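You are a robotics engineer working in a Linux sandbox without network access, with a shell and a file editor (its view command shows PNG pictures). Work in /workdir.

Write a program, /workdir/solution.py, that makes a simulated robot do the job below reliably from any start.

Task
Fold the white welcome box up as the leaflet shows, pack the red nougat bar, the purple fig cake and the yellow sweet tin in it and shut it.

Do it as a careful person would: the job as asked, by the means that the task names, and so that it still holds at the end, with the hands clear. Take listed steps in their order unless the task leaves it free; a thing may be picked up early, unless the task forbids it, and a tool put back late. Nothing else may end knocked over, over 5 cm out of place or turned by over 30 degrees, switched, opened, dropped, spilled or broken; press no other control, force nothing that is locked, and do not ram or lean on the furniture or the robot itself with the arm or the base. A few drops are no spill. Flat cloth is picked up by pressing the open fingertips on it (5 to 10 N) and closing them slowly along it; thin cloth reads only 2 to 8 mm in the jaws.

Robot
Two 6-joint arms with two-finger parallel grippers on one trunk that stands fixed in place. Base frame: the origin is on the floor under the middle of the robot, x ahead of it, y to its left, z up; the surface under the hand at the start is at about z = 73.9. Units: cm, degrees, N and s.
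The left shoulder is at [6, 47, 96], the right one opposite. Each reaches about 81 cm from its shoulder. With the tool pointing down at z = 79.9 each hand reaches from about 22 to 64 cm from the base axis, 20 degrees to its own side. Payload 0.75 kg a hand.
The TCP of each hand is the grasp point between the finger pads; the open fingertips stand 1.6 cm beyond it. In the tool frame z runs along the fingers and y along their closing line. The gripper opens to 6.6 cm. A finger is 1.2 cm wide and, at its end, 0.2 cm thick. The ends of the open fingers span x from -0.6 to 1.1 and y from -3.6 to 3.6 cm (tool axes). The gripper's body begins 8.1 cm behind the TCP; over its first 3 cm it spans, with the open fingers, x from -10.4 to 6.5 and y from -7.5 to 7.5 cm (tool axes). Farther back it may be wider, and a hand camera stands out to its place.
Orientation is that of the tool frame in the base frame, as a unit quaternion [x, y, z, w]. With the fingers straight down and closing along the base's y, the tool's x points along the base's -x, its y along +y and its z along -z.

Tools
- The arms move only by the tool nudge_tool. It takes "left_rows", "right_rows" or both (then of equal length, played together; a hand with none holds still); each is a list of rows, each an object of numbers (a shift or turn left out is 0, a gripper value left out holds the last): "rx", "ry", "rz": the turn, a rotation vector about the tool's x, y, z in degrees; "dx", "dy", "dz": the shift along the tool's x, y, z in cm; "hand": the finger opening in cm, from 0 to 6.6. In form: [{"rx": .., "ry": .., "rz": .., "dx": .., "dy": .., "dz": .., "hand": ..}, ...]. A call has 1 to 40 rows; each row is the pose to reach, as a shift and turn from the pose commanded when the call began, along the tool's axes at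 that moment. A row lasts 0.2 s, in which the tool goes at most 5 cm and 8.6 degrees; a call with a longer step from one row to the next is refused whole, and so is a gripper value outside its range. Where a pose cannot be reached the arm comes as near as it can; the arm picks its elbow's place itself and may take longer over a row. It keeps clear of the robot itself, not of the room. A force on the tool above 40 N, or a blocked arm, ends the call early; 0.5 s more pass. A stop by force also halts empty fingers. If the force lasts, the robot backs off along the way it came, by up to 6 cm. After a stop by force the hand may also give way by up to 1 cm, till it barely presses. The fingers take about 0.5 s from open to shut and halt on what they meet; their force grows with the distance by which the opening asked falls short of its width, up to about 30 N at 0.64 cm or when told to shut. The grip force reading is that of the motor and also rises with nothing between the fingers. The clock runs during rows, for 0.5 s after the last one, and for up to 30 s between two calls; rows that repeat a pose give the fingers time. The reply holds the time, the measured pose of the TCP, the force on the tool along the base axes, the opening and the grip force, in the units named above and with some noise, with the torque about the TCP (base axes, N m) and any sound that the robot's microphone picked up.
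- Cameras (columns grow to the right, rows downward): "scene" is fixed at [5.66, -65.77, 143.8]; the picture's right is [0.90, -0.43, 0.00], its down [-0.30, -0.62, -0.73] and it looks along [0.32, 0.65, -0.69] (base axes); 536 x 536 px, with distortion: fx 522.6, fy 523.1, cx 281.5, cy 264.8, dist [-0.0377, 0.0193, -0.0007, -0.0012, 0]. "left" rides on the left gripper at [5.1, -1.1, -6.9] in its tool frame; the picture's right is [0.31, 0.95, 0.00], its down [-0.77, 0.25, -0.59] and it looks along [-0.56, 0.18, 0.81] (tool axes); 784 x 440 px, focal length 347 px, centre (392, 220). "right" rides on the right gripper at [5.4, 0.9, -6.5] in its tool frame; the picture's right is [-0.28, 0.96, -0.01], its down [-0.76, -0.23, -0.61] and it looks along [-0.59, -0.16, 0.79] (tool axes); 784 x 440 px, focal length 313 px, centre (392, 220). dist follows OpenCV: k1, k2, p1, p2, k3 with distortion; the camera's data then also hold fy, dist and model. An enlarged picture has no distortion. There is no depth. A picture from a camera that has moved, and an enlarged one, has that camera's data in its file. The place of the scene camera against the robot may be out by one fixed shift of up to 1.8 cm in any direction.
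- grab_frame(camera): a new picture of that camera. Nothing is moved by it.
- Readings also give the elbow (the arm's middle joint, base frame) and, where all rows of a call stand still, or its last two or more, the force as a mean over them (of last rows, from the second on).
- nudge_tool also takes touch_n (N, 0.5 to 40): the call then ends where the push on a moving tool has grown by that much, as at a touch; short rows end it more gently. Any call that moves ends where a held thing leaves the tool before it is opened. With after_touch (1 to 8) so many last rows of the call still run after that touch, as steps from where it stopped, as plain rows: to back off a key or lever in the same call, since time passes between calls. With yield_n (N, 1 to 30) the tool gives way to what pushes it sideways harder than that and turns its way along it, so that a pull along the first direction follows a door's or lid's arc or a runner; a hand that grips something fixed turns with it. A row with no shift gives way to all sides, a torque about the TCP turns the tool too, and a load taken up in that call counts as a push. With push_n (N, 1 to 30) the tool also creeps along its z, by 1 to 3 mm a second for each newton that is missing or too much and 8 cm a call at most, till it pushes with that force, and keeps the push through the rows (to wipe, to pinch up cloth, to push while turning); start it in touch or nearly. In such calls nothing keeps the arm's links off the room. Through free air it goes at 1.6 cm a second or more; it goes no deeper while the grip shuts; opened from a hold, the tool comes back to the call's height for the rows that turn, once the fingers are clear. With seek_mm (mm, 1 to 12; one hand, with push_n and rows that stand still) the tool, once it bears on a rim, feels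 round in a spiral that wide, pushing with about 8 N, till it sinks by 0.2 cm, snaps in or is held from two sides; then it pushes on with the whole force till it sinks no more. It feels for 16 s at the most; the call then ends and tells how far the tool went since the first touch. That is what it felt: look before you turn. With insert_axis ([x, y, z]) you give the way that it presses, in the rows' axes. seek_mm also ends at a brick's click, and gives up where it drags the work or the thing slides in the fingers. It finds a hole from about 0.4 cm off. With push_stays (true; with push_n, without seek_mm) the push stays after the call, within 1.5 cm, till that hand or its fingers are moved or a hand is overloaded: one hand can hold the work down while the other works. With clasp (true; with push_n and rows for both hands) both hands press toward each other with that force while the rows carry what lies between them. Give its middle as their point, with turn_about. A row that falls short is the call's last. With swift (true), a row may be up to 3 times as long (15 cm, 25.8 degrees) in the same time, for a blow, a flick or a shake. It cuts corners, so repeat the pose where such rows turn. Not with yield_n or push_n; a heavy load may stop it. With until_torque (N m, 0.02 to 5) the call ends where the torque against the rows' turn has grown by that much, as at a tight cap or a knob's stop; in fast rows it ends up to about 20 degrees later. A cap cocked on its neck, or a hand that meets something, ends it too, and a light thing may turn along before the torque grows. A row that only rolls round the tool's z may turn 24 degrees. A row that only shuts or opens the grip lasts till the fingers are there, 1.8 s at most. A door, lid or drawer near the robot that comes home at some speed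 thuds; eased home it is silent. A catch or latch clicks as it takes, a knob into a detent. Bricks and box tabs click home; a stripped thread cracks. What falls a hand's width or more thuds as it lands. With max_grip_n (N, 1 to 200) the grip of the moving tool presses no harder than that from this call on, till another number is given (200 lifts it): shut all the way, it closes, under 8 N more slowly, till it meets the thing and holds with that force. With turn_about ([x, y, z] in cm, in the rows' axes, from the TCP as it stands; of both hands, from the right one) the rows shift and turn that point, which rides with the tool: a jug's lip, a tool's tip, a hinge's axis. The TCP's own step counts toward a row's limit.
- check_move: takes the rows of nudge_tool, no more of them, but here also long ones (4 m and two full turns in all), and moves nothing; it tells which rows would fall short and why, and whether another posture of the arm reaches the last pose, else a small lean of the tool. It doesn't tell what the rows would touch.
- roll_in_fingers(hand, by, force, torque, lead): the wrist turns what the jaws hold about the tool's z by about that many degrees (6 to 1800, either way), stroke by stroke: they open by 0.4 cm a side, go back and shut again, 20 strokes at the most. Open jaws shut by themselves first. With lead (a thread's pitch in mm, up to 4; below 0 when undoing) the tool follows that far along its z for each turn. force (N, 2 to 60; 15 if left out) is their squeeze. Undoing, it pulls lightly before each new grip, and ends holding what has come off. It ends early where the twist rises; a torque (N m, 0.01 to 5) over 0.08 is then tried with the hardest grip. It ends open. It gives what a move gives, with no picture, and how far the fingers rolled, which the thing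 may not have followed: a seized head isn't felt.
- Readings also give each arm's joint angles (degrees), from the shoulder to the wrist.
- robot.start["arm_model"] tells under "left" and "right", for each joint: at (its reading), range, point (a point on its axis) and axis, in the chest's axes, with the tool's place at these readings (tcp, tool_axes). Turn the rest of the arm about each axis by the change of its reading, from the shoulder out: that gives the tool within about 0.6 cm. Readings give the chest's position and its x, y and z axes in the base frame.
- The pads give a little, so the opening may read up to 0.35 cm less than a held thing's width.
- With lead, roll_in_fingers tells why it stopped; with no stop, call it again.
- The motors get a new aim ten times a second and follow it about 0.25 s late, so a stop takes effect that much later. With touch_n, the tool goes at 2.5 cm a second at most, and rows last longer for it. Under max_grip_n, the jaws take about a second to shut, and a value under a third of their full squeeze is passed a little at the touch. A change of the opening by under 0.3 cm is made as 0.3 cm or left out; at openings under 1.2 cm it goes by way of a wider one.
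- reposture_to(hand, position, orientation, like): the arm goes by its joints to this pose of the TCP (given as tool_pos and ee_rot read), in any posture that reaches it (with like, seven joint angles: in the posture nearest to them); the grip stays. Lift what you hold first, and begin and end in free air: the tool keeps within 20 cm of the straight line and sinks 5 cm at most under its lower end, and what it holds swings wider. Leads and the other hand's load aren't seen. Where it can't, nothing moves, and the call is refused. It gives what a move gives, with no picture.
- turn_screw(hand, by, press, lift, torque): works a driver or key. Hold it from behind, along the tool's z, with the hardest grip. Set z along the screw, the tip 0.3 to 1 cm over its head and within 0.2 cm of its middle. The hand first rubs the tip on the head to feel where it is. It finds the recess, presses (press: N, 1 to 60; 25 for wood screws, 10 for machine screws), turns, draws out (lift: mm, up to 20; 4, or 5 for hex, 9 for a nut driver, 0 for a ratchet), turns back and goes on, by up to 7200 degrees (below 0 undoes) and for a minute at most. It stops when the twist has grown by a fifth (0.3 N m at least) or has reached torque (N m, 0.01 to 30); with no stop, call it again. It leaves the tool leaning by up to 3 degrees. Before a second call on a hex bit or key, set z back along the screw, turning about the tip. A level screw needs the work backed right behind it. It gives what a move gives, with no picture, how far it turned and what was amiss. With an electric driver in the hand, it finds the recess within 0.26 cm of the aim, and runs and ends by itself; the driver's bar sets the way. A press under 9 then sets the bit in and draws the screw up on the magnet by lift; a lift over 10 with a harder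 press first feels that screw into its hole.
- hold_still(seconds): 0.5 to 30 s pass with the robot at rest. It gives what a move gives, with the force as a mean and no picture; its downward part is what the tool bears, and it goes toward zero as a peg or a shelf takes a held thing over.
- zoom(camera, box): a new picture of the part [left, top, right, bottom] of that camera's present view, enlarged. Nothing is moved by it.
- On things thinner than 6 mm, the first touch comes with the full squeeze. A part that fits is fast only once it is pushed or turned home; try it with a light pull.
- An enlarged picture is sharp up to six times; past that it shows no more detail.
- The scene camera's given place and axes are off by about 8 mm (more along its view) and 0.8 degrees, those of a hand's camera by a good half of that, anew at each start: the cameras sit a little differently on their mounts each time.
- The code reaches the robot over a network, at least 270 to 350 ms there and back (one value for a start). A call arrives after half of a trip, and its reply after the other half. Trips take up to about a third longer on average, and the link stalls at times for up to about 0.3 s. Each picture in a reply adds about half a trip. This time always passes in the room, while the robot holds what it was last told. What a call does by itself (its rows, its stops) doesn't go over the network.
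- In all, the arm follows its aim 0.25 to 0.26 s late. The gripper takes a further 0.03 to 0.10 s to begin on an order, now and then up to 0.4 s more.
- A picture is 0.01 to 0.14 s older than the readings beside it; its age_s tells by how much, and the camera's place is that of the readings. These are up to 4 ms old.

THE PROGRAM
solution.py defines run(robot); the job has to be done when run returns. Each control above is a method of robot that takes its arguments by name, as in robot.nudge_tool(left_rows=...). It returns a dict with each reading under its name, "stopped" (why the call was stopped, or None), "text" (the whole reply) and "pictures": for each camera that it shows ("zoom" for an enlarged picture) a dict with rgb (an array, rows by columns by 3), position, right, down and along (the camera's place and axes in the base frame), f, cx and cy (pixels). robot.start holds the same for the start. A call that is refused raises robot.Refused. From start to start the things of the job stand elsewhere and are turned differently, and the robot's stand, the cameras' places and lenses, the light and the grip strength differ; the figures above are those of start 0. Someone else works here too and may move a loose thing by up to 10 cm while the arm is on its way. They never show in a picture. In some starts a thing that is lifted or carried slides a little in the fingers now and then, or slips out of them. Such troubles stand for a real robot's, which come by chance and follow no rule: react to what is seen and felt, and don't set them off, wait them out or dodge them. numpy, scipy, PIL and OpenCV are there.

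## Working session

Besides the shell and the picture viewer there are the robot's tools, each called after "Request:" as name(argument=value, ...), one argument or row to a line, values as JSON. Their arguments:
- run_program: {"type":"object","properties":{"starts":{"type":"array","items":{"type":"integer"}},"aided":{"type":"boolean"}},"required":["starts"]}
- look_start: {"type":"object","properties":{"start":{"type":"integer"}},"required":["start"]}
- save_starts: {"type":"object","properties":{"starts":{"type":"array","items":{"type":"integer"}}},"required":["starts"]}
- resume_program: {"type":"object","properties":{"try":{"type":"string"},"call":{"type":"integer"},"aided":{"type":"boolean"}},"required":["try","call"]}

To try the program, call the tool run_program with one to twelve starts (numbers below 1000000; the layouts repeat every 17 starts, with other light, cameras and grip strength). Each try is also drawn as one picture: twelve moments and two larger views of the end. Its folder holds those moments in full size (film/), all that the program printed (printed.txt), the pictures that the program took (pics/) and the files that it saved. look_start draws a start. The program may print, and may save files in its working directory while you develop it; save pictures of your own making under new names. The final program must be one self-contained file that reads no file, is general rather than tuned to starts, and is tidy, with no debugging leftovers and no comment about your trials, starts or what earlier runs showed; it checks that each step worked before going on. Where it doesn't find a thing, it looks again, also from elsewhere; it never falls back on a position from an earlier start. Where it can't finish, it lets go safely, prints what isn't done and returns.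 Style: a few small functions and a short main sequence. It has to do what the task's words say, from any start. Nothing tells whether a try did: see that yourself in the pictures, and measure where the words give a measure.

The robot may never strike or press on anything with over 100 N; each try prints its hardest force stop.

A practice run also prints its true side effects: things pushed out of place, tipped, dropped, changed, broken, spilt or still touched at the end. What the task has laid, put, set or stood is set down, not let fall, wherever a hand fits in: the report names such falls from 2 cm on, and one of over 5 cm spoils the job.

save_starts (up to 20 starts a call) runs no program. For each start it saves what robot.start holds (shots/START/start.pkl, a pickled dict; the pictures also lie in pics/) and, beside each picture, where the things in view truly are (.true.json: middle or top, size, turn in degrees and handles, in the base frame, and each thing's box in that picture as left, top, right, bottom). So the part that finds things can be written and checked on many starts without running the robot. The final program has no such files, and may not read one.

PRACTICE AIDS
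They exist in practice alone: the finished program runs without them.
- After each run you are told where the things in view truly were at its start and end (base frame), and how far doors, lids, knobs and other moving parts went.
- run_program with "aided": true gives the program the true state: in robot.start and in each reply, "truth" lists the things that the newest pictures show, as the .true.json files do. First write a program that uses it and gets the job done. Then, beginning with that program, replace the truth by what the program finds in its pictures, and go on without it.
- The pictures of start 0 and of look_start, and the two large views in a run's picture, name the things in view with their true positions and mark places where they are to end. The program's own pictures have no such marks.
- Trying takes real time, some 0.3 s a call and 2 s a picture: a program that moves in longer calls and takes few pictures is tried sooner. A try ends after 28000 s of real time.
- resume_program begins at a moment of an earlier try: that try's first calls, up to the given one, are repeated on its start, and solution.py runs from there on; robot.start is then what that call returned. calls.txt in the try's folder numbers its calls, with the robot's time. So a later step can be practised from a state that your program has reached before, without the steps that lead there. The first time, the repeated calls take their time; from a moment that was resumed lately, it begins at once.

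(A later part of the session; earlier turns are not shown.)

Request:
run_program(
  starts=[707,758,792,843,877],
)

```text
start 707: the program ran to its end; ended at 1898 s after 728 calls; force stops 0; side effects: none; picture: runs/111_start707/film.png
truly, at the start (base frame, cm): white welcome box middle [30.9, -18.3, 74.9], turned 141.0 degrees; red nougat bar middle [50.1, 22.8, 75.7], turned 39.0 degrees; white welcome box inside top [30.8, -18.4, 75.0], turned 141.0 degrees; purple fig cake middle [43.3, 8.0, 75.7], turned 11.0 degrees; yellow sweet tin middle [48.7, -1.2, 75.7], turned 70.0 degrees; white welcome box right front ear middle [29.7, -2.8, 74.9], turned to -0.0 degrees (shut 90.0, open 0.0); white welcome box right side middle [22.6, -11.5, 74.9], turned to -0.0 degrees (shut 90.0, open 0.0); white welcome box front wall middle [38.0, -9.6, 74.9], turned to -0.0 degrees (shut 90.0, open 0.0); white welcome box left side middle [39.2, -25.0, 74.9], turned to -0.0 degrees (shut 90.0, open 0.0); white welcome box back wall middle [23.8, -27.0, 74.9], turned to -0.0 degrees (shut 90.0, open 0.0); white welcome box wall top middle [39.8, -7.3, 74.9], turned to -0.0 degrees (shut 90.0, open 0.0); white welcome box left front ear middle [46.3, -16.3, 74.9], turned to -0.0 degrees (shut 90.0, open 0.0); white welcome box right back ear middle [15.5, -20.2, 74.9], turned to 0.0 degrees (shut 90.0, open 0.0); white welcome box inner wall middle [41.6, -5.1, 74.9], turned to -0.0 degrees (shut 90.0, open 0.0); white welcome box left back ear middle [32.1, -33.7, 74.9], turned to 0.0 degrees (shut 90.0, open 0.0); white welcome box lid middle [17.1, -35.3, 74.9], turned to 0.0 degrees (shut 90.0, open 0.0)
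truly, at the end (base frame, cm): white welcome box wall top middle [35.8, 10.5, 80.0], turned to 85.9 degrees (shut 90.0, open 0.0); white welcome box front wall middle [35.8, 10.8, 77.4], turned to 89.5 degrees (shut 90.0, open 0.0); white welcome box inner wall middle [35.8, 10.1, 77.5], turned to 93.3 degrees (shut 90.0, open 0.0); white welcome box lid middle [36.2, 1.4, 79.6], turned to 94.6 degrees (shut 90.0, open 0.0); white welcome box right side middle [28.0, 1.7, 77.4], turned to 89.7 degrees (shut 90.0, open 0.0); white welcome box right lid wing middle [28.7, 1.3, 77.6], turned to 95.1 degrees (shut 90.0, open 0.0); box leaflet middle [57.6, -43.9, 88.0], turned -130.0 degrees; white welcome box left lid wing middle [43.7, 2.1, 77.6], turned to 95.7 degrees (shut 90.0, open 0.0); white welcome box left side middle [44.3, 2.6, 77.4], turned to 89.6 degrees (shut 90.0, open 0.0); white welcome box back wall middle [36.6, -6.6, 77.4], turned to 87.7 degrees (shut 90.0, open 0.0); tennis ball middle [70.4, 8.6, 78.4], turned 7.0 degrees; blue trinket dish middle [70.4, 8.6, 75.7], turned -173.0 degrees
truly, parts that move: white welcome box right front ear turns from 90 (shut) to 0 (open) degrees: -0 at the start, -6.8 to 161.1 on the way, 89.6 at the end; white welcome box right side turns from 90 (shut) to 0 (open) degrees: -0 at the start, -0 to 138.1 on the way, 89.7 at the end; white welcome box front wall turns from 90 (shut) to 0 (open) degrees: -0 at the start, -0 to 90.5 on the way, 89.5 at the end; white welcome box left side turns from 90 (shut) to 0 (open) degrees: -0 at the start, -0.2 to 136.9 on the way, 89.6 at the end; white welcome box back wall turns from 90 (shut) to 0 (open) degrees: -0 at the start, -9.5 to 90.5 on the way, 87.7 at the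 end; white welcome box wall top turns from 90 (shut) to 0 (open) degrees: -0 at the start, -0.1 to 97.5 on the way, 85.9 at the end; white welcome box left front ear turns from 90 (shut) to 0 (open) degrees: -0 at the start, -4.5 to 161.8 on the way, 89.6 at the end; white welcome box right back ear turns from 90 (shut) to 0 (open) degrees: 0 at the start, -8.7 to 158.2 on the way, 89.5 at the end
The box is folded, packed and shut.

start 758: the program ran to its end; ended at 1872 s after 730 calls; force stops 1, the hardest at 40 N; side effects: none; picture: runs/111_start758/film.png
truly, at the start (base frame, cm): white welcome box middle [30.9, -18.3, 73.9], turned 141.0 degrees; red nougat bar middle [50.1, 22.8, 74.7], turned 39.0 degrees; white welcome box inside top [30.8, -18.4, 74.1], turned 141.0 degrees; purple fig cake middle [43.3, 8.0, 74.8], turned 11.0 degrees; yellow sweet tin middle [48.7, -1.2, 74.8], turned 70.0 degrees; white welcome box right front ear middle [29.7, -2.8, 73.9], turned to -0.0 degrees (shut 90.0, open 0.0); white welcome box left side middle [39.2, -25.0, 73.9], turned to -0.0 degrees (shut 90.0, open 0.0); white welcome box inner wall middle [41.6, -5.1, 73.9], turned to -0.0 degrees (shut 90.0, open 0.0); white welcome box left front ear middle [46.3, -16.3, 73.9], turned to -0.0 degrees (shut 90.0, open 0.0); white welcome box front wall middle [38.0, -9.6, 73.9], turned to -0.0 degrees (shut 90.0, open 0.0); white welcome box wall top middle [39.8, -7.3, 73.9], turned to -0.0 degrees (shut 90.0, open 0.0); white welcome box left back ear middle [32.1, -33.7, 73.9], turned to 0.0 degrees (shut 90.0, open 0.0); white welcome box back wall middle [23.8, -27.0, 73.9], turned to -0.0 degrees (shut 90.0, open 0.0); white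 welcome box right side middle [22.6, -11.5, 73.9], turned to -0.0 degrees (shut 90.0, open 0.0); box leaflet middle [54.4, -41.0, 87.0], turned -139.0 degrees; white welcome box right back ear middle [15.5, -20.2, 73.9], turned to 0.0 degrees (shut 90.0, open 0.0)
truly, at the end (base frame, cm): white welcome box middle [36.0, 2.3, 73.9], turned -177.0 degrees; white welcome box wall top middle [35.5, 10.6, 79.1], turned to 85.7 degrees (shut 90.0, open 0.0); white welcome box front wall middle [35.5, 11.0, 76.5], turned to 89.5 degrees (shut 90.0, open 0.0); white welcome box inner wall middle [35.5, 10.3, 76.6], turned to 93.5 degrees (shut 90.0, open 0.0); white welcome box lid middle [36.0, 1.6, 78.7], turned to 94.6 degrees (shut 90.0, open 0.0); white welcome box right side middle [27.9, 1.8, 76.5], turned to 90.2 degrees (shut 90.0, open 0.0); white welcome box right lid wing middle [28.5, 1.4, 76.7], turned to 95.0 degrees (shut 90.0, open 0.0); box leaflet middle [57.4, -44.0, 87.0], turned -131.0 degrees; white welcome box left lid wing middle [43.5, 2.3, 76.7], turned to 95.9 degrees (shut 90.0, open 0.0); white welcome box left side middle [44.1, 2.8, 76.5], turned to 89.7 degrees (shut 90.0, open 0.0); white welcome box back wall middle [36.5, -6.5, 76.5], turned to 87.7 degrees (shut 90.0, open 0.0); tennis ball middle [70.4, 8.6, 77.5], turned 7.0 degrees; blue trinket dish middle [70.4, 8.6, 74.8], turned -173.0 degrees
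truly, parts that move: white welcome box right front ear turns from 90 (shut) to 0 (open) degrees: -0 at the start, -5 to 162.4 on the way, 89.6 at the end; white welcome box left side turns from 90 (shut) to 0 (open) degrees: -0 at the start, -0.1 to 139.7 on the way, 89.7 at the end; white welcome box inner wall turns from 90 (shut) to 0 (open) degrees: -0 at the start, -0 to 100.4 on the way, 93.5 at the end; white welcome box left front ear turns from 90 (shut) to 0 (open) degrees: -0 at the start, -6.6 to 161.2 on the way, 89.6 at the end; white welcome box front wall turns from 90 (shut) to 0 (open) degrees: -0 at the start, -0 to 90.6 on the way, 89.5 at the end; white welcome box wall top turns from 90 (shut) to 0 (open) degrees: -0 at the start, -0.1 to 97.1 on the way, 85.7 at the end; white welcome box left back ear turns from 90 (shut) to 0 (open) degrees: 0 at the start, -6.7 to 160 on the way, 89.6 at the end; white welcome box back wall turns from 90 (shut) to 0 (open) degrees: -0 at the start, -10 to 90.5 on the way, 87.7 at the end
The box is folded, packed and shut.

start 792: the program ran to its end; ended at 1985 s after 746 calls; force stops 2, the hardest at 40 N; side effects: none; picture: runs/111_start792/film.png
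truly, at the start (base frame, cm): white welcome box middle [30.9, -18.3, 73.9], turned 141.0 degrees; red nougat bar middle [50.1, 22.8, 74.7], turned 39.0 degrees; white welcome box inside top [30.8, -18.4, 74.0], turned 141.0 degrees; purple fig cake middle [43.3, 8.0, 74.7], turned 11.0 degrees; yellow sweet tin middle [48.7, -1.2, 74.7], turned 70.0 degrees; white welcome box left side middle [39.2, -25.0, 73.9], turned to -0.0 degrees (shut 90.0, open 0.0); white welcome box front wall middle [38.0, -9.6, 73.9], turned to -0.0 degrees (shut 90.0, open 0.0); white welcome box left front ear middle [46.3, -16.3, 73.9], turned to -0.0 degrees (shut 90.0, open 0.0); white welcome box wall top middle [39.8, -7.3, 73.9], turned to -0.0 degrees (shut 90.0, open 0.0); white welcome box inner wall middle [41.6, -5.1, 73.9], turned to -0.0 degrees (shut 90.0, open 0.0); white welcome box right side middle [22.6, -11.5, 73.9], turned to -0.0 degrees (shut 90.0, open 0.0); white welcome box right front ear middle [29.7, -2.8, 73.9], turned to -0.0 degrees (shut 90.0, open 0.0); white welcome box back wall middle [23.8, -27.0, 73.9], turned to -0.0 degrees (shut 90.0, open 0.0); white welcome box left back ear middle [32.1, -33.7, 73.9], turned to 0.0 degrees (shut 90.0, open 0.0); box leaflet middle [54.4, -41.0, 87.0], turned -139.0 degrees; white welcome box lid middle [17.1, -35.3, 73.9], turned to 0.0 degrees (shut 90.0, open 0.0)
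truly, at the end (base frame, cm): white welcome box wall top middle [35.9, 10.2, 79.0], turned to 86.2 degrees (shut 90.0, open 0.0); white welcome box front wall middle [35.9, 10.6, 76.5], turned to 89.5 degrees (shut 90.0, open 0.0); white welcome box inner wall middle [35.9, 9.9, 76.5], turned to 93.0 degrees (shut 90.0, open 0.0); white welcome box lid middle [36.4, 1.2, 78.7], turned to 94.6 degrees (shut 90.0, open 0.0); white welcome box right side middle [28.2, 1.5, 76.5], turned to 89.7 degrees (shut 90.0, open 0.0); white welcome box right lid wing middle [28.8, 1.1, 76.7], turned to 95.4 degrees (shut 90.0, open 0.0); box leaflet middle [57.9, -44.1, 87.0], turned -130.0 degrees; white welcome box left lid wing middle [43.9, 1.8, 76.7], turned to 95.3 degrees (shut 90.0, open 0.0); white welcome box left side middle [44.5, 2.3, 76.5], turned to 89.7 degrees (shut 90.0, open 0.0); white welcome box back wall middle [36.8, -6.8, 76.5], turned to 87.7 degrees (shut 90.0, open 0.0); tennis ball middle [70.4, 8.6, 77.4], turned 7.0 degrees; blue trinket dish middle [70.4, 8.6, 74.7], turned -173.0 degrees
truly, parts that move: white welcome box left side turns from 90 (shut) to 0 (open) degrees: -0 at the start, -0.2 to 140.2 on the way, 89.7 at the end; white welcome box front wall turns from 90 (shut) to 0 (open) degrees: -0 at the start, -0 to 90.5 on the way, 89.5 at the end; white welcome box left front ear turns from 90 (shut) to 0 (open) degrees: -0 at the start, -8.4 to 162.8 on the way, 89.6 at the end; white welcome box wall top turns from 90 (shut) to 0 (open) degrees: -0 at the start, -0 to 97.7 on the way, 86.2 at the end; white welcome box inner wall turns from 90 (shut) to 0 (open) degrees: -0 at the start, -0 to 108.7 on the way, 93 at the end;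 white welcome box right side turns from 90 (shut) to 0 (open) degrees: -0 at the start, -0.6 to 143 on the way, 89.7 at the end; white welcome box right front ear turns from 90 (shut) to 0 (open) degrees: -0 at the start, -17.2 to 162.8 on the way, 89.6 at the end; white welcome box back wall turns from 90 (shut) to 0 (open) degrees: -0 at the start, -10.5 to 90.5 on the way, 87.7 at the end
The box is folded, packed and shut.

start 843: the program ran to its end; ended at 1870 s after 705 calls; force stops 0; side effects: none; picture: runs/111_start843/film.png
truly, at the start (base frame, cm): white welcome box middle [30.9, -18.3, 74.2], turned 141.0 degrees; red nougat bar middle [50.1, 22.8, 75.0], turned 39.0 degrees; white welcome box inside top [30.8, -18.4, 74.4], turned 141.0 degrees; purple fig cake middle [43.3, 8.0, 75.1], turned 11.0 degrees; yellow sweet tin middle [48.7, -1.2, 75.1], turned 70.0 degrees; white welcome box front wall middle [38.0, -9.6, 74.2], turned to -0.0 degrees (shut 90.0, open 0.0); white welcome box wall top middle [39.8, -7.3, 74.2], turned to -0.0 degrees (shut 90.0, open 0.0); white welcome box right front ear middle [29.7, -2.8, 74.2], turned to -0.0 degrees (shut 90.0, open 0.0); white welcome box inner wall middle [41.6, -5.1, 74.2], turned to -0.0 degrees (shut 90.0, open 0.0); white welcome box right side middle [22.6, -11.5, 74.2], turned to -0.0 degrees (shut 90.0, open 0.0); white welcome box left front ear middle [46.3, -16.3, 74.2], turned to -0.0 degrees (shut 90.0, open 0.0); white welcome box left side middle [39.2, -25.0, 74.2], turned to -0.0 degrees (shut 90.0, open 0.0); white welcome box back wall middle [23.8, -27.0, 74.2], turned to -0.0 degrees (shut 90.0, open 0.0); white welcome box right back ear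 middle [15.5, -20.2, 74.2], turned to 0.0 degrees (shut 90.0, open 0.0); white welcome box left back ear middle [32.1, -33.7, 74.2], turned to 0.0 degrees (shut 90.0, open 0.0); white welcome box lid middle [17.1, -35.3, 74.2], turned to 0.0 degrees (shut 90.0, open 0.0)
truly, at the end (base frame, cm): white welcome box middle [35.8, 2.6, 74.2], turned -177.0 degrees; white welcome box wall top middle [35.4, 10.9, 79.3], turned to 86.4 degrees (shut 90.0, open 0.0); white welcome box front wall middle [35.4, 11.3, 76.8], turned to 89.4 degrees (shut 90.0, open 0.0); white welcome box inner wall middle [35.4, 10.6, 76.8], turned to 92.8 degrees (shut 90.0, open 0.0); white welcome box lid middle [35.8, 1.9, 79.0], turned to 94.6 degrees (shut 90.0, open 0.0); white welcome box right side middle [27.7, 2.2, 76.8], turned to 90.0 degrees (shut 90.0, open 0.0); white welcome box right lid wing middle [28.3, 1.8, 77.0], turned to 95.3 degrees (shut 90.0, open 0.0); box leaflet middle [57.6, -43.6, 87.3], turned -131.0 degrees; white welcome box left lid wing middle [43.3, 2.5, 77.0], turned to 96.5 degrees (shut 90.0, open 0.0); white welcome box left side middle [44.0, 3.0, 76.8], turned to 89.6 degrees (shut 90.0, open 0.0); white welcome box back wall middle [36.2, -6.2, 76.8], turned to 87.7 degrees (shut 90.0, open 0.0); white welcome box left back ear middle [41.5, -5.5, 76.8], turned to 89.5 degrees (shut 90.0, open 0.0); tennis ball middle [70.4, 8.6, 77.8], turned 7.0 degrees; blue trinket dish middle [70.4, 8.6, 75.1], turned -173.0 degrees
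truly, parts that move: white welcome box front wall turns from 90 (shut) to 0 (open) degrees: -0 at the start, -0.1 to 90.6 on the way, 89.4 at the end; white welcome box wall top turns from 90 (shut) to 0 (open) degrees: -0 at the start, -0.1 to 97.2 on the way, 86.4 at the end; white welcome box right front ear turns from 90 (shut) to 0 (open) degrees: -0 at the start, -13.8 to 155.3 on the way, 89.6 at the end; white welcome box inner wall turns from 90 (shut) to 0 (open) degrees: -0 at the start, -0 to 106.2 on the way, 92.8 at the end; white welcome box right side turns from 90 (shut) to 0 (open) degrees: -0 at the start, -0 to 141.5 on the way, 90 at the end; white welcome box left front ear turns from 90 (shut) to 0 (open) degrees: -0 at the start, -0.8 to 162.3 on the way, 89.6 at the end; white welcome box left side turns from 90 (shut) to 0 (open) degrees: -0 at the start, -0.1 to 122.1 on the way, 89.6 at the end; white welcome box back wall turns from 90 (shut) to 0 (open) degrees: -0 at the start, -9.2 to 90.5 on the way, 87.7 at the end
The box is folded, packed and shut.

start 877: the program ran to its end; ended at 1898 s after 729 calls; force stops 0; side effects: none; picture: runs/111_start877/film.png
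truly, at the start (base frame, cm): white welcome box middle [30.9, -18.3, 74.0], turned 141.0 degrees; red nougat bar middle [50.1, 22.8, 74.8], turned 39.0 degrees; white welcome box inside top [30.8, -18.4, 74.1], turned 141.0 degrees; purple fig cake middle [43.3, 8.0, 74.8], turned 11.0 degrees; yellow sweet tin middle [48.7, -1.2, 74.8], turned 70.0 degrees; white welcome box left side middle [39.2, -25.0, 74.0], turned to -0.0 degrees (shut 90.0, open 0.0); white welcome box left front ear middle [46.3, -16.3, 74.0], turned to -0.0 degrees (shut 90.0, open 0.0); white welcome box front wall middle [38.0, -9.6, 74.0], turned to -0.0 degrees (shut 90.0, open 0.0); white welcome box wall top middle [39.8, -7.3, 74.0], turned to -0.0 degrees (shut 90.0, open 0.0); white welcome box inner wall middle [41.6, -5.1, 74.0], turned to -0.0 degrees (shut 90.0, open 0.0); white welcome box left back ear middle [32.1, -33.7, 74.0], turned to 0.0 degrees (shut 90.0, open 0.0); box leaflet middle [54.4, -41.0, 87.1], turned -139.0 degrees; white welcome box back wall middle [23.8, -27.0, 74.0], turned to -0.0 degrees (shut 90.0, open 0.0); white welcome box right front ear middle [29.7, -2.8, 74.0], turned to -0.0 degrees (shut 90.0, open 0.0); white welcome box right back ear middle [15.5, -20.2, 74.0], turned to 0.0 degrees (shut 90.0, open 0.0); white welcome box left lid wing middle [24.4, -41.7, 74.0], turned to 0.0 degrees (shut 90.0, open 0.0)
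truly, at the end (base frame, cm): white welcome box wall top middle [35.8, 10.3, 79.1], turned to 87.1 degrees (shut 90.0, open 0.0); white welcome box front wall middle [35.8, 10.6, 76.5], turned to 89.4 degrees (shut 90.0, open 0.0); white welcome box inner wall middle [35.8, 9.9, 76.6], turned to 92.1 degrees (shut 90.0, open 0.0); white welcome box lid flap middle [35.8, 9.5, 76.3], turned to 85.1 degrees (shut 90.0, open 0.0); white welcome box lid middle [36.3, 1.3, 78.7], turned to 94.6 degrees (shut 90.0, open 0.0); white welcome box right side middle [28.1, 1.5, 76.5], turned to 90.0 degrees (shut 90.0, open 0.0); white welcome box right lid wing middle [28.8, 1.1, 76.7], turned to 96.0 degrees (shut 90.0, open 0.0); box leaflet middle [57.7, -43.8, 87.1], turned -131.0 degrees; white welcome box left lid wing middle [43.7, 1.9, 76.7], turned to 96.5 degrees (shut 90.0, open 0.0); white welcome box left side middle [44.4, 2.4, 76.5], turned to 89.6 degrees (shut 90.0, open 0.0); white welcome box back wall middle [36.7, -6.8, 76.5], turned to 87.7 degrees (shut 90.0, open 0.0); tennis ball middle [70.4, 8.6, 77.5], turned 7.0 degrees; blue trinket dish middle [70.4, 8.6, 74.8], turned -173.0 degrees
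truly, parts that move: white welcome box left side turns from 90 (shut) to 0 (open) degrees: -0 at the start, -0.1 to 140.5 on the way, 89.6 at the end; white welcome box left front ear turns from 90 (shut) to 0 (open) degrees: -0 at the start, -12.1 to 162.3 on the way, 89.6 at the end; white welcome box front wall turns from 90 (shut) to 0 (open) degrees: -0 at the start, -0 to 90.5 on the way, 89.4 at the end; white welcome box wall top turns from 90 (shut) to 0 (open) degrees: -0 at the start, -0 to 96.6 on the way, 87.1 at the end; white welcome box inner wall turns from 90 (shut) to 0 (open) degrees: -0 at the start, -0 to 103.5 on the way, 92.1 at the end; white welcome box left back ear turns from 90 (shut) to 0 (open) degrees: 0 at the start, -13.9 to 161.3 on the way, 89.5 at the end; white welcome box back wall turns from 90 (shut) to 0 (open) degrees: -0 at the start, -8.7 to 90.5 on the way, 87.7 at the end; white welcome box right front ear turns from 90 (shut) to 0 (open) degrees: -0 at the start, -15.2 to 153.5 on the way, 89.6 at the end
The box is folded, packed and shut.
```

```bash
cd /workdir; python3 - <<'E'
import json,glob
for s in (758,710,13,3,700):
  for f in glob.glob(f'shots/{s}/pics/*.true.json'):
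    for t in json.load(open(f))['things']:
        if 'leaflet' in t['name']: print(s,t)
E
python3 - <<'E'
from PIL import Image
import glob
fs=sorted(glob.glob('/workdir/runs/111_start792/film/*.png'))
W=Image.new('RGB',(1600,800))
for i,f in enumerate(fs[:8]): W.paste(Image.open(f).convert('RGB').resize((400,400)),(400*(i%4),400*(i//4)))
W.save('/workdir/my/m.png'); print([f[-12:] for f in fs])
E
```

```text
758 {'name': 'box leaflet', 'centre': [54.4, -41.0, 87.0], 'size': [42.0, 19.3, 26.5], 'yaw': -139.0, 'tilt': 0, 'foot_top_z': [73.8, 100.3], 'box': [-12, 52, 148, 307]}
758 {'name': 'box leaflet', 'centre': [54.4, -41.0, 87.0], 'size': [42.0, 19.3, 26.5], 'yaw': -139.0, 'tilt': 0, 'foot_top_z': [73.8, 100.3], 'box': [0, 47, 444, 440]}
758 {'name': 'box leaflet', 'centre': [54.4, -41.0, 87.0], 'size': [42.0, 19.3, 26.5], 'yaw': -139.0, 'tilt': 0, 'foot_top_z': [73.8, 100.3], 'box': [0, 136, 14, 150]}
700 {'name': 'box leaflet', 'centre': [59.2, -30.4, 86.8], 'size': [42.0, 19.3, 26.5], 'yaw': -93.0, 'tilt': 0, 'foot_top_z': [73.5, 100.1], 'box': [33, -4, 249, 284]}
700 {'name': 'box leaflet', 'centre': [59.2, -30.4, 86.8], 'size': [42.0, 19.3, 26.5], 'yaw': -93.0, 'tilt': 0, 'foot_top_z': [73.5, 100.1], 'box': [124, 147, 569, 440]}
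700 {'name': 'box leaflet', 'centre': [59.2, -30.4, 86.8], 'size': [42.0, 19.3, 26.5], 'yaw': -93.0, 'tilt': 0, 'foot_top_z': [73.5, 100.1], 'box': [0, 159, 153, 400]}
['lm/00_0s.png', 'm/01_54s.png', '/02_108s.png', '/03_175s.png', '/04_285s.png', '/05_444s.png', '/06_725s.png', '/07_896s.png', '08_1104s.png', '09_1367s.png', '10_1695s.png', '11_1985s.png']
```

View /workdir/my/m.png

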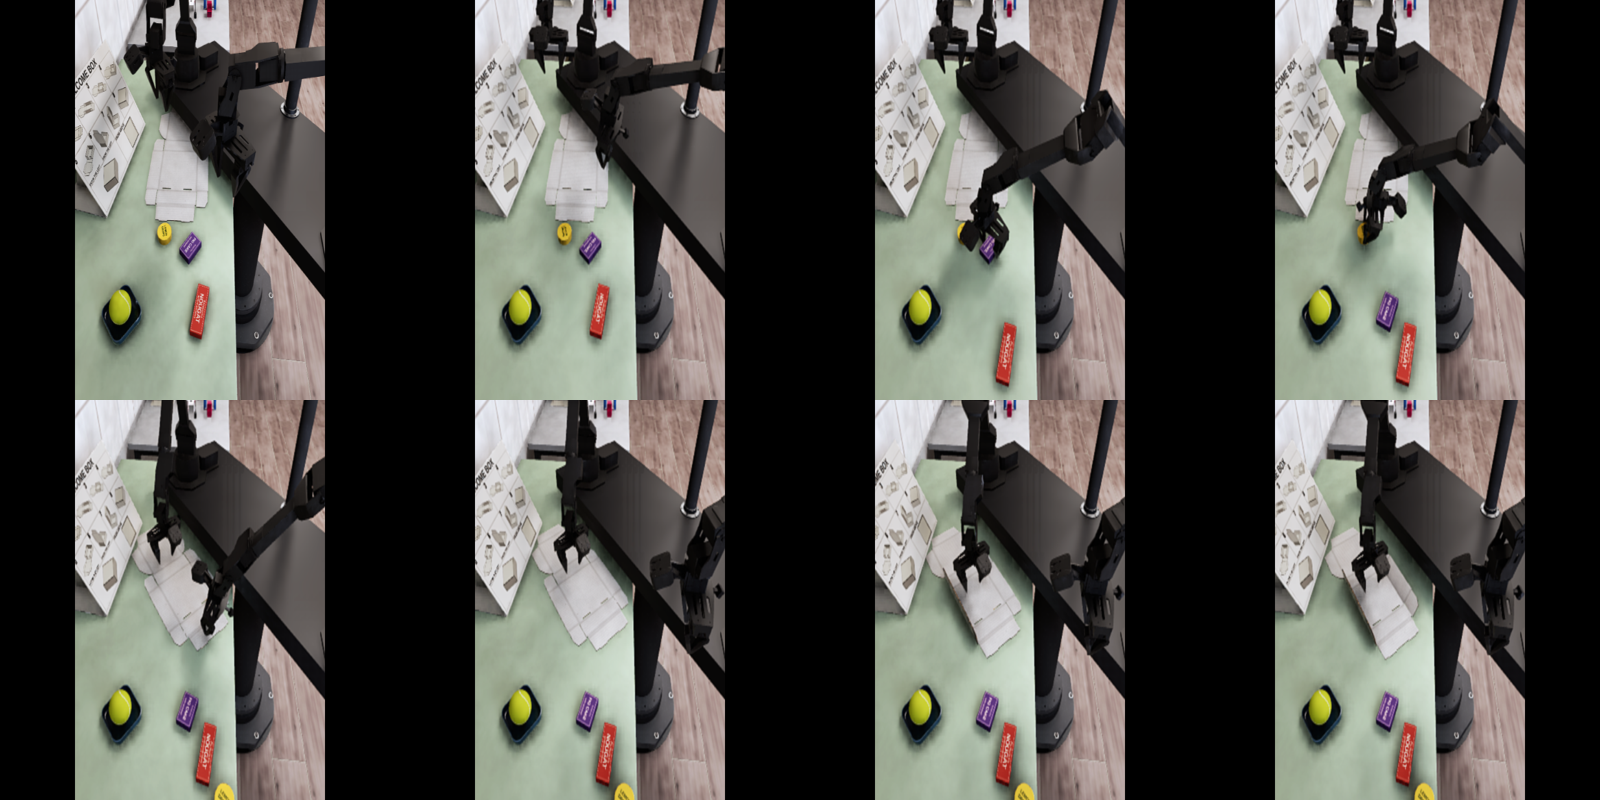

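Request:
run_program(
  starts=[1001,1002,1003,1004,1005,1006,1007,1008,1009,1016,1017,1030],
)

```text
start 1001: the program ran to its end; ended at 1888 s after 725 calls; force stops 0; side effects: none; picture: runs/112_start1001/film.png
truly, at the start (base frame, cm): white welcome box middle [37.6, -12.7, 74.2], turned 165.0 degrees; red nougat bar middle [30.0, 9.6, 75.0], turned -117.0 degrees; white welcome box inside top [37.5, -12.8, 74.4], turned 165.0 degrees; purple fig cake middle [37.6, 25.2, 75.1], turned 17.0 degrees; yellow sweet tin middle [42.6, 13.4, 75.1], turned -154.0 degrees; white welcome box right side middle [27.2, -9.9, 74.2], turned to -0.0 degrees (shut 90.0, open 0.0); white welcome box right back ear middle [24.4, -20.7, 74.2], turned to 0.0 degrees (shut 90.0, open 0.0); white welcome box right front ear middle [30.1, 1.0, 74.2], turned to -0.0 degrees (shut 90.0, open 0.0); white welcome box back wall middle [34.7, -23.5, 74.2], turned to 0.0 degrees (shut 90.0, open 0.0); white welcome box front wall middle [40.5, -1.8, 74.2], turned to -0.0 degrees (shut 90.0, open 0.0); white welcome box wall top middle [41.2, 1.0, 74.2], turned to -0.0 degrees (shut 90.0, open 0.0); white welcome box inner wall middle [41.9, 3.7, 74.2], turned to 0.0 degrees (shut 90.0, open 0.0); white welcome box left side middle [47.9, -15.4, 74.2], turned to -0.0 degrees (shut 90.0, open 0.0); white welcome box right lid wing middle [22.5, -31.7, 74.2], turned to 0.0 degrees (shut 90.0, open 0.0); white welcome box left back ear middle [45.0, -26.2, 74.2], turned to 0.0 degrees (shut 90.0, open 0.0); white welcome box lid middle [31.9, -33.8, 74.2], turned to 0.0 degrees (shut 90.0, open 0.0)
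truly, at the end (base frame, cm): white welcome box wall top middle [36.6, 11.0, 79.4], turned to 87.3 degrees (shut 90.0, open 0.0); white welcome box front wall middle [36.6, 11.3, 76.8], turned to 89.4 degrees (shut 90.0, open 0.0); white welcome box inner wall middle [36.6, 10.6, 76.8], turned to 91.9 degrees (shut 90.0, open 0.0); white welcome box lid middle [36.5, 1.9, 79.0], turned to 94.6 degrees (shut 90.0, open 0.0); white welcome box right side middle [28.3, 2.7, 76.8], turned to 89.6 degrees (shut 90.0, open 0.0); white welcome box right lid wing middle [28.9, 2.2, 77.0], turned to 95.1 degrees (shut 90.0, open 0.0); white welcome box left lid wing middle [43.9, 2.1, 77.0], turned to 97.6 degrees (shut 90.0, open 0.0); white welcome box left side middle [44.6, 2.5, 76.8], turned to 89.6 degrees (shut 90.0, open 0.0); tennis ball middle [57.1, 21.0, 77.8], turned 131.0 degrees; blue trinket dish middle [57.1, 21.0, 75.1], turned -49.0 degrees; white welcome box back wall middle [36.4, -6.2, 76.8], turned to 87.7 degrees (shut 90.0, open 0.0); box leaflet middle [67.3, -30.9, 87.3], turned -105.0 degrees
truly, parts that move: white welcome box right side turns from 90 (shut) to 0 (open) degrees: -0 at the start, -0 to 135.4 on the way, 89.6 at the end; white welcome box right back ear turns from 90 (shut) to 0 (open) degrees: 0 at the start, -2 to 156 on the way, 89.5 at the end; white welcome box right front ear turns from 90 (shut) to 0 (open) degrees: -0 at the start, -2 to 164.6 on the way, 89.6 at the end; white welcome box back wall turns from 90 (shut) to 0 (open) degrees: 0 at the start, -8.6 to 90.5 on the way, 87.7 at the end; white welcome box front wall turns from 90 (shut) to 0 (open) degrees: -0 at the start, -0.1 to 90.6 on the way, 89.4 at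 the end; white welcome box wall top turns from 90 (shut) to 0 (open) degrees: -0 at the start, -0.1 to 96.6 on the way, 87.3 at the end; white welcome box inner wall turns from 90 (shut) to 0 (open) degrees: 0 at the start, 0 to 99.8 on the way, 91.9 at the end; white welcome box left side turns from 90 (shut) to 0 (open) degrees: -0 at the start, -0.1 to 136.3 on the way, 89.6 at the end
The box is folded, packed and shut.

start 1002: the program ran to its end; ended at 1788 s after 680 calls; force stops 0; side effects: none; picture: runs/112_start1002/film.png
truly, at the start (base frame, cm): white welcome box middle [31.9, -10.9, 74.1], turned -179.0 degrees; red nougat bar middle [56.6, 4.9, 74.9], turned 102.0 degrees; white welcome box inside top [31.9, -11.0, 74.3], turned -179.0 degrees; purple fig cake middle [45.5, 15.8, 75.0], turned 77.0 degrees; yellow sweet tin middle [33.1, 29.1, 75.0], turned -43.0 degrees; white welcome box front wall middle [31.8, 0.4, 74.1], turned to -0.0 degrees (shut 90.0, open 0.0); white welcome box left side middle [42.6, -10.7, 74.1], turned to -0.0 degrees (shut 90.0, open 0.0); white welcome box wall top middle [31.7, 3.3, 74.1], turned to -0.0 degrees (shut 90.0, open 0.0); white welcome box left front ear middle [42.5, 0.5, 74.1], turned to -0.0 degrees (shut 90.0, open 0.0); white welcome box right side middle [21.2, -11.0, 74.1], turned to -0.0 degrees (shut 90.0, open 0.0); white welcome box inner wall middle [31.7, 6.1, 74.1], turned to -0.0 degrees (shut 90.0, open 0.0); white welcome box back wall middle [32.1, -22.1, 74.1], turned to -0.0 degrees (shut 90.0, open 0.0); white welcome box left back ear middle [42.8, -21.9, 74.1], turned to 0.0 degrees (shut 90.0, open 0.0); white welcome box right back ear middle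 [21.4, -22.2, 74.1], turned to 0.0 degrees (shut 90.0, open 0.0); white welcome box lid middle [32.2, -32.8, 74.1], turned to 0.0 degrees (shut 90.0, open 0.0); white welcome box left lid wing middle [41.9, -33.0, 74.1], turned to 0.0 degrees (shut 90.0, open 0.0)
truly, at the end (base frame, cm): white welcome box middle [36.5, 2.6, 74.1], turned -178.0 degrees; white welcome box wall top middle [36.3, 10.9, 79.2], turned to 86.5 degrees (shut 90.0, open 0.0); white welcome box front wall middle [36.3, 11.2, 76.7], turned to 89.5 degrees (shut 90.0, open 0.0); white welcome box inner wall middle [36.3, 10.5, 76.7], turned to 92.7 degrees (shut 90.0, open 0.0); white welcome box lid middle [36.6, 1.9, 78.9], turned to 94.6 degrees (shut 90.0, open 0.0); white welcome box right side middle [28.4, 2.3, 76.7], turned to 90.5 degrees (shut 90.0, open 0.0); white welcome box right lid wing middle [29.0, 1.9, 76.9], turned to 94.8 degrees (shut 90.0, open 0.0); white welcome box left lid wing middle [44.0, 2.3, 76.9], turned to 96.6 degrees (shut 90.0, open 0.0); white welcome box left side middle [44.7, 2.8, 76.7], turned to 89.7 degrees (shut 90.0, open 0.0); white welcome box back wall middle [36.8, -6.2, 76.7], turned to 87.7 degrees (shut 90.0, open 0.0); box leaflet middle [67.9, -23.4, 87.2], turned -92.0 degrees; tennis ball middle [66.1, 17.3, 77.7], turned 153.0 degrees; blue trinket dish middle [66.1, 17.3, 75.0], turned -27.0 degrees
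truly, parts that move: white welcome box front wall turns from 90 (shut) to 0 (open) degrees: -0 at the start, -0.2 to 90.6 on the way, 89.5 at the end; white welcome box left side turns from 90 (shut) to 0 (open) degrees: -0 at the start, -0.1 to 138.4 on the way, 89.7 at the end; white welcome box wall top turns from 90 (shut) to 0 (open) degrees: -0 at the start, -0 to 97.1 on the way, 86.5 at the end; white welcome box left front ear turns from 90 (shut) to 0 (open) degrees: -0 at the start, -8.8 to 161.3 on the way, 89.6 at the end; white welcome box right side turns from 90 (shut) to 0 (open) degrees: -0 at the start, -0.1 to 137.7 on the way, 90.5 at the end; white welcome box inner wall turns from 90 (shut) to 0 (open) degrees: -0 at the start, -0 to 100.1 on the way, 92.7 at the end; white welcome box back wall turns from 90 (shut) to 0 (open) degrees: -0 at the start, -9.4 to 90.5 on the way, 87.7 at the end; white welcome box left back ear turns from 90 (shut) to 0 (open) degrees: 0 at the start, -11.1 to 154.9 on the way, 89.5 at the end
The box is folded, packed and shut.

start 1003: the program ran to its end; ended at 1780 s after 695 calls; force stops 0; side effects: none; picture: runs/112_start1003/film.png
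truly, at the start (base frame, cm): white welcome box middle [29.3, -5.9, 75.1], turned 151.0 degrees; red nougat bar middle [33.3, 34.6, 75.9], turned -46.0 degrees; white welcome box inside top [29.2, -6.1, 75.2], turned 151.0 degrees; purple fig cake middle [49.8, 8.0, 75.9], turned -93.0 degrees; yellow sweet tin middle [39.7, 20.4, 75.9], turned 60.0 degrees; white welcome box front wall middle [34.7, 3.9, 75.1], turned to -0.0 degrees (shut 90.0, open 0.0); white welcome box right side middle [19.9, -0.8, 75.1], turned to -0.0 degrees (shut 90.0, open 0.0); white welcome box wall top middle [36.1, 6.5, 75.1], turned to -0.0 degrees (shut 90.0, open 0.0); white welcome box right front ear middle [25.3, 9.1, 75.1], turned to -0.0 degrees (shut 90.0, open 0.0); white welcome box inner wall middle [37.5, 9.0, 75.1], turned to -0.0 degrees (shut 90.0, open 0.0); white welcome box left side middle [38.7, -11.1, 75.1], turned to -0.0 degrees (shut 90.0, open 0.0); white welcome box left front ear middle [44.1, -1.2, 75.1], turned to -0.0 degrees (shut 90.0, open 0.0); white welcome box back wall middle [23.9, -15.8, 75.1], turned to -0.0 degrees (shut 90.0, open 0.0); white welcome box left back ear middle [33.3, -20.9, 75.1], turned to 0.0 degrees (shut 90.0, open 0.0); tennis ball middle [57.2, 23.2, 78.6], turned 145.0 degrees; blue trinket dish middle [57.2, 23.2, 75.9], turned -35.0 degrees
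truly, at the end (base frame, cm): white welcome box middle [36.0, 2.1, 75.1], turned -177.0 degrees; white welcome box wall top middle [35.6, 10.5, 80.2], turned to 87.3 degrees (shut 90.0, open 0.0); white welcome box front wall middle [35.6, 10.8, 77.7], turned to 89.4 degrees (shut 90.0, open 0.0); white welcome box inner wall middle [35.6, 10.1, 77.7], turned to 91.8 degrees (shut 90.0, open 0.0); white welcome box lid middle [36.1, 1.4, 79.9], turned to 94.6 degrees (shut 90.0, open 0.0); white welcome box right side middle [27.9, 1.7, 77.7], turned to 89.6 degrees (shut 90.0, open 0.0); white welcome box right lid wing middle [28.5, 1.3, 77.9], turned to 94.4 degrees (shut 90.0, open 0.0); white welcome box left lid wing middle [43.6, 2.0, 77.9], turned to 95.1 degrees (shut 90.0, open 0.0); white welcome box left side middle [44.2, 2.5, 77.7], turned to 89.6 degrees (shut 90.0, open 0.0); tennis ball middle [57.2, 23.2, 78.6], turned 145.0 degrees; blue trinket dish middle [57.2, 23.2, 75.9], turned -35.0 degrees; white welcome box back wall middle [36.5, -6.6, 77.7], turned to 87.7 degrees (shut 90.0, open 0.0); box leaflet middle [64.1, -22.1, 88.2], turned -98.0 degrees
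truly, parts that move: white welcome box front wall turns from 90 (shut) to 0 (open) degrees: -0 at the start, -0 to 91 on the way, 89.4 at the end; white welcome box right side turns from 90 (shut) to 0 (open) degrees: -0 at the start, -0.1 to 136.2 on the way, 89.6 at the end; white welcome box wall top turns from 90 (shut) to 0 (open) degrees: -0 at the start, -0.1 to 96.9 on the way, 87.3 at the end; white welcome box right front ear turns from 90 (shut) to 0 (open) degrees: -0 at the start, -3.3 to 160.1 on the way, 89.6 at the end; white welcome box inner wall turns from 90 (shut) to 0 (open) degrees: -0 at the start, -0 to 100.1 on the way, 91.8 at the end; white welcome box left side turns from 90 (shut) to 0 (open) degrees: -0 at the start, -0.3 to 134.6 on the way, 89.6 at the end; white welcome box left front ear turns from 90 (shut) to 0 (open) degrees: -0 at the start, -1.3 to 163.7 on the way, 89.6 at the end; white welcome box back wall turns from 90 (shut) to 0 (open) degrees: -0 at the start, -10 to 90.5 on the way, 87.7 at the end
The box is folded, packed and shut.

start 1004: the program ran to its end; ended at 1863 s after 710 calls; force stops 1, the hardest at 40 N; side effects: none; picture: runs/112_start1004/film.png
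truly, at the start (base frame, cm): white welcome box middle [40.7, -24.0, 73.8], turned 162.0 degrees; red nougat bar middle [38.0, 25.9, 74.6], turned -131.0 degrees; white welcome box inside top [40.7, -24.1, 74.0], turned 162.0 degrees; purple fig cake middle [44.0, 9.7, 74.7], turned 175.0 degrees; yellow sweet tin middle [32.3, 7.5, 74.7], turned 10.0 degrees; white welcome box right side middle [30.5, -20.8, 73.8], turned to -0.0 degrees (shut 90.0, open 0.0); white welcome box right front ear middle [33.9, -10.0, 73.8], turned to -0.0 degrees (shut 90.0, open 0.0); white welcome box front wall middle [44.1, -13.3, 73.8], turned to -0.0 degrees (shut 90.0, open 0.0); white welcome box wall top middle [45.0, -10.5, 73.8], turned to -0.0 degrees (shut 90.0, open 0.0); white welcome box inner wall middle [45.8, -7.8, 73.8], turned to -0.0 degrees (shut 90.0, open 0.0); white welcome box right back ear middle [27.1, -31.4, 73.8], turned to 0.0 degrees (shut 90.0, open 0.0); white welcome box back wall middle [37.3, -34.7, 73.8], turned to -0.0 degrees (shut 90.0, open 0.0); white welcome box left side middle [50.9, -27.2, 73.8], turned to -0.0 degrees (shut 90.0, open 0.0); white welcome box left front ear middle [54.3, -16.5, 73.8], turned to -0.0 degrees (shut 90.0, open 0.0); white welcome box left back ear middle [47.5, -37.9, 73.8], turned to 0.0 degrees (shut 90.0, open 0.0); white welcome box lid middle [34.1, -44.9, 73.8], turned to 0.0 degrees (shut 90.0, open 0.0)
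truly, at the end (base frame, cm): white welcome box middle [36.3, 1.6, 73.8], turned -178.0 degrees; white welcome box wall top middle [36.1, 9.9, 79.0], turned to 86.4 degrees (shut 90.0, open 0.0); white welcome box front wall middle [36.0, 10.3, 76.4], turned to 89.5 degrees (shut 90.0, open 0.0); white welcome box inner wall middle [36.1, 9.6, 76.5], turned to 92.8 degrees (shut 90.0, open 0.0); white welcome box lid middle [36.3, 0.9, 78.6], turned to 94.6 degrees (shut 90.0, open 0.0); white welcome box right side middle [28.2, 1.3, 76.4], turned to 90.2 degrees (shut 90.0, open 0.0); white welcome box right lid wing middle [28.8, 0.9, 76.6], turned to 95.5 degrees (shut 90.0, open 0.0); white welcome box left lid wing middle [43.8, 1.4, 76.6], turned to 96.4 degrees (shut 90.0, open 0.0); white welcome box left side middle [44.5, 1.8, 76.4], turned to 89.6 degrees (shut 90.0, open 0.0); white welcome box back wall middle [36.6, -7.2, 76.4], turned to 87.7 degrees (shut 90.0, open 0.0); tennis ball middle [60.6, 10.1, 77.4], turned 108.0 degrees; blue trinket dish middle [60.6, 10.1, 74.7], turned -72.0 degrees; box leaflet middle [73.9, -24.2, 87.0], turned -84.0 degrees
truly, parts that move: white welcome box right side turns from 90 (shut) to 0 (open) degrees: -0 at the start, -0.1 to 135.9 on the way, 90.2 at the end; white welcome box right front ear turns from 90 (shut) to 0 (open) degrees: -0 at the start, -2.3 to 159.3 on the way, 89.6 at the end; white welcome box front wall turns from 90 (shut) to 0 (open) degrees: -0 at the start, -0.2 to 90.5 on the way, 89.5 at the end; white welcome box wall top turns from 90 (shut) to 0 (open) degrees: -0 at the start, -0.1 to 97.8 on the way, 86.4 at the end; white welcome box inner wall turns from 90 (shut) to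 0 (open) degrees: -0 at the start, -0 to 106.7 on the way, 92.8 at the end; white welcome box right back ear turns from 90 (shut) to 0 (open) degrees: 0 at the start, -1.8 to 161.5 on the way, 89.5 at the end; white welcome box back wall turns from 90 (shut) to 0 (open) degrees: -0 at the start, -10 to 90.5 on the way, 87.7 at the end; white welcome box left side turns from 90 (shut) to 0 (open) degrees: -0 at the start, -0.1 to 140.7 on the way, 89.6 at the end
The box is folded, packed and shut.

start 1005: the program ran to its end; ended at 1896 s after 729 calls; force stops 0; side effects: none; picture: runs/112_start1005/film.png
truly, at the start (base frame, cm): white welcome box middle [43.4, -11.6, 74.0], turned 155.0 degrees; red nougat bar middle [33.3, 12.5, 74.8], turned -111.0 degrees; white welcome box inside top [43.3, -11.8, 74.1], turned 155.0 degrees; purple fig cake middle [47.6, 21.5, 74.8], turned 66.0 degrees; yellow sweet tin middle [40.0, 11.4, 74.8], turned 51.0 degrees; white welcome box right front ear middle [38.4, 3.1, 74.0], turned to -0.0 degrees (shut 90.0, open 0.0); white welcome box inner wall middle [50.5, 3.8, 74.0], turned to -0.0 degrees (shut 90.0, open 0.0); white welcome box right side middle [33.7, -7.1, 74.0], turned to -0.0 degrees (shut 90.0, open 0.0); white welcome box wall top middle [49.3, 1.2, 74.0], turned to -0.0 degrees (shut 90.0, open 0.0); white welcome box right back ear middle [29.0, -17.3, 74.0], turned to 0.0 degrees (shut 90.0, open 0.0); white welcome box front wall middle [48.1, -1.4, 74.0], turned to -0.0 degrees (shut 90.0, open 0.0); white welcome box back wall middle [38.7, -21.8, 74.0], turned to -0.0 degrees (shut 90.0, open 0.0); white welcome box right lid wing middle [25.3, -27.8, 74.0],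 turned to 0.0 degrees (shut 90.0, open 0.0); tennis ball middle [65.9, 9.4, 77.5], turned 84.0 degrees; white welcome box lid middle [34.2, -31.5, 74.0], turned to 0.0 degrees (shut 90.0, open 0.0); white welcome box left side middle [53.1, -16.1, 74.0], turned to -0.0 degrees (shut 90.0, open 0.0)
truly, at the end (base frame, cm): white welcome box wall top middle [35.9, 10.8, 79.1], turned to 86.0 degrees (shut 90.0, open 0.0); white welcome box front wall middle [35.9, 11.2, 76.5], turned to 89.5 degrees (shut 90.0, open 0.0); white welcome box inner wall middle [35.9, 10.4, 76.6], turned to 93.2 degrees (shut 90.0, open 0.0); white welcome box lid flap middle [35.9, 10.0, 76.3], turned to 85.1 degrees (shut 90.0, open 0.0); white welcome box lid middle [36.1, 1.8, 78.7], turned to 94.6 degrees (shut 90.0, open 0.0); white welcome box right side middle [27.9, 2.3, 76.5], turned to 89.6 degrees (shut 90.0, open 0.0); white welcome box right lid wing middle [28.6, 1.9, 76.7], turned to 95.1 degrees (shut 90.0, open 0.0); white welcome box left lid wing middle [43.6, 2.2, 76.7], turned to 95.1 degrees (shut 90.0, open 0.0); white welcome box left side middle [44.2, 2.6, 76.5], turned to 89.7 degrees (shut 90.0, open 0.0); white welcome box back wall middle [36.2, -6.3, 76.5], turned to 87.7 degrees (shut 90.0, open 0.0); tennis ball middle [65.9, 9.4, 77.5], turned 84.0 degrees; blue trinket dish middle [65.9, 9.4, 74.8], turned -96.0 degrees; box leaflet middle [79.1, -19.2, 87.1], turned -82.0 degrees
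truly, parts that move: white welcome box right front ear turns from 90 (shut) to 0 (open) degrees: -0 at the start, -0.7 to 164.4 on the way, 89.6 at the end; white welcome box inner wall turns from 90 (shut) to 0 (open) degrees: -0 at the start, -0 to 105.9 on the way, 93.2 at the end; white welcome box right side turns from 90 (shut) to 0 (open) degrees: -0 at the start, -0.1 to 133.2 on the way, 89.6 at the end; white welcome box wall top turns from 90 (shut) to 0 (open) degrees: -0 at the start, -0 to 97.1 on the way, 86 at the end; white welcome box right back ear turns from 90 (shut) to 0 (open) degrees: 0 at the start, -0.1 to 158.5 on the way, 89.5 at the end; white welcome box front wall turns from 90 (shut) to 0 (open) degrees: -0 at the start, -0.1 to 90.6 on the way, 89.5 at the end; white welcome box back wall turns from 90 (shut) to 0 (open) degrees: -0 at the start, -8.9 to 90.5 on the way, 87.7 at the end; white welcome box right lid wing turns from 90 (shut) to 0 (open) degrees: 0 at the start, 0 to 172 on the way, 95.1 at the end
The box is folded, packed and shut.

start 1006: the program ran to its end; ended at 1864 s after 716 calls; force stops 0; side effects: none; picture: runs/112_start1006/film.png
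truly, at the start (base frame, cm): white welcome box middle [31.2, -18.4, 74.8], turned 170.0 degrees; red nougat bar middle [22.5, 12.9, 75.6], turned 67.0 degrees; white welcome box inside top [31.2, -18.6, 74.9], turned 170.0 degrees; purple fig cake middle [37.6, 10.1, 75.6], turned 109.0 degrees; yellow sweet tin middle [40.5, 21.8, 75.6], turned 32.0 degrees; tennis ball middle [50.6, 12.6, 78.3], turned 104.0 degrees; blue trinket dish middle [50.6, 12.6, 75.6], turned -76.0 degrees; white welcome box front wall middle [33.2, -7.4, 74.8], turned to -0.0 degrees (shut 90.0, open 0.0); white welcome box wall top middle [33.7, -4.5, 74.8], turned to -0.0 degrees (shut 90.0, open 0.0); white welcome box inner wall middle [34.2, -1.7, 74.8], turned to -0.0 degrees (shut 90.0, open 0.0); white welcome box left side middle [41.7, -20.3, 74.8], turned to -0.0 degrees (shut 90.0, open 0.0); white welcome box right side middle [20.6, -16.5, 74.8], turned to -0.0 degrees (shut 90.0, open 0.0); white welcome box left front ear middle [43.7, -9.3, 74.8], turned to -0.0 degrees (shut 90.0, open 0.0); white welcome box right front ear middle [22.7, -5.4, 74.8], turned to -0.0 degrees (shut 90.0, open 0.0); white welcome box back wall middle [29.2, -29.4, 74.8], turned to -0.0 degrees (shut 90.0, open 0.0); white welcome box left back ear middle [39.7, -31.3, 74.8], turned to 0.0 degrees (shut 90.0, open 0.0)
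truly, at the end (base frame, cm): white welcome box middle [36.0, 2.2, 74.8], turned -178.0 degrees; white welcome box wall top middle [35.6, 10.6, 79.9], turned to 86.6 degrees (shut 90.0, open 0.0); white welcome box front wall middle [35.6, 10.9, 77.3], turned to 89.4 degrees (shut 90.0, open 0.0); white welcome box inner wall middle [35.6, 10.2, 77.4], turned to 92.6 degrees (shut 90.0, open 0.0); white welcome box lid flap middle [35.7, 9.8, 77.1], turned to 85.1 degrees (shut 90.0, open 0.0); white welcome box lid middle [36.0, 1.5, 79.5], turned to 94.6 degrees (shut 90.0, open 0.0); white welcome box right side middle [27.8, 1.9, 77.3], turned to 89.6 degrees (shut 90.0, open 0.0); white welcome box right lid wing middle [28.4, 1.5, 77.6], turned to 93.5 degrees (shut 90.0, open 0.0); box leaflet middle [59.2, -30.4, 87.9], turned -93.0 degrees; tennis ball middle [50.9, 12.6, 78.3], turned 106.0 degrees; white welcome box left lid wing middle [43.5, 2.1, 77.6], turned to 95.3 degrees (shut 90.0, open 0.0); white welcome box left side middle [44.1, 2.6, 77.3], turned to 89.6 degrees (shut 90.0, open 0.0); blue trinket dish middle [51.1, 12.7, 75.6], turned -74.0 degrees; white welcome box back wall middle [36.3, -6.5, 77.3], turned to 87.7 degrees (shut 90.0, open 0.0)
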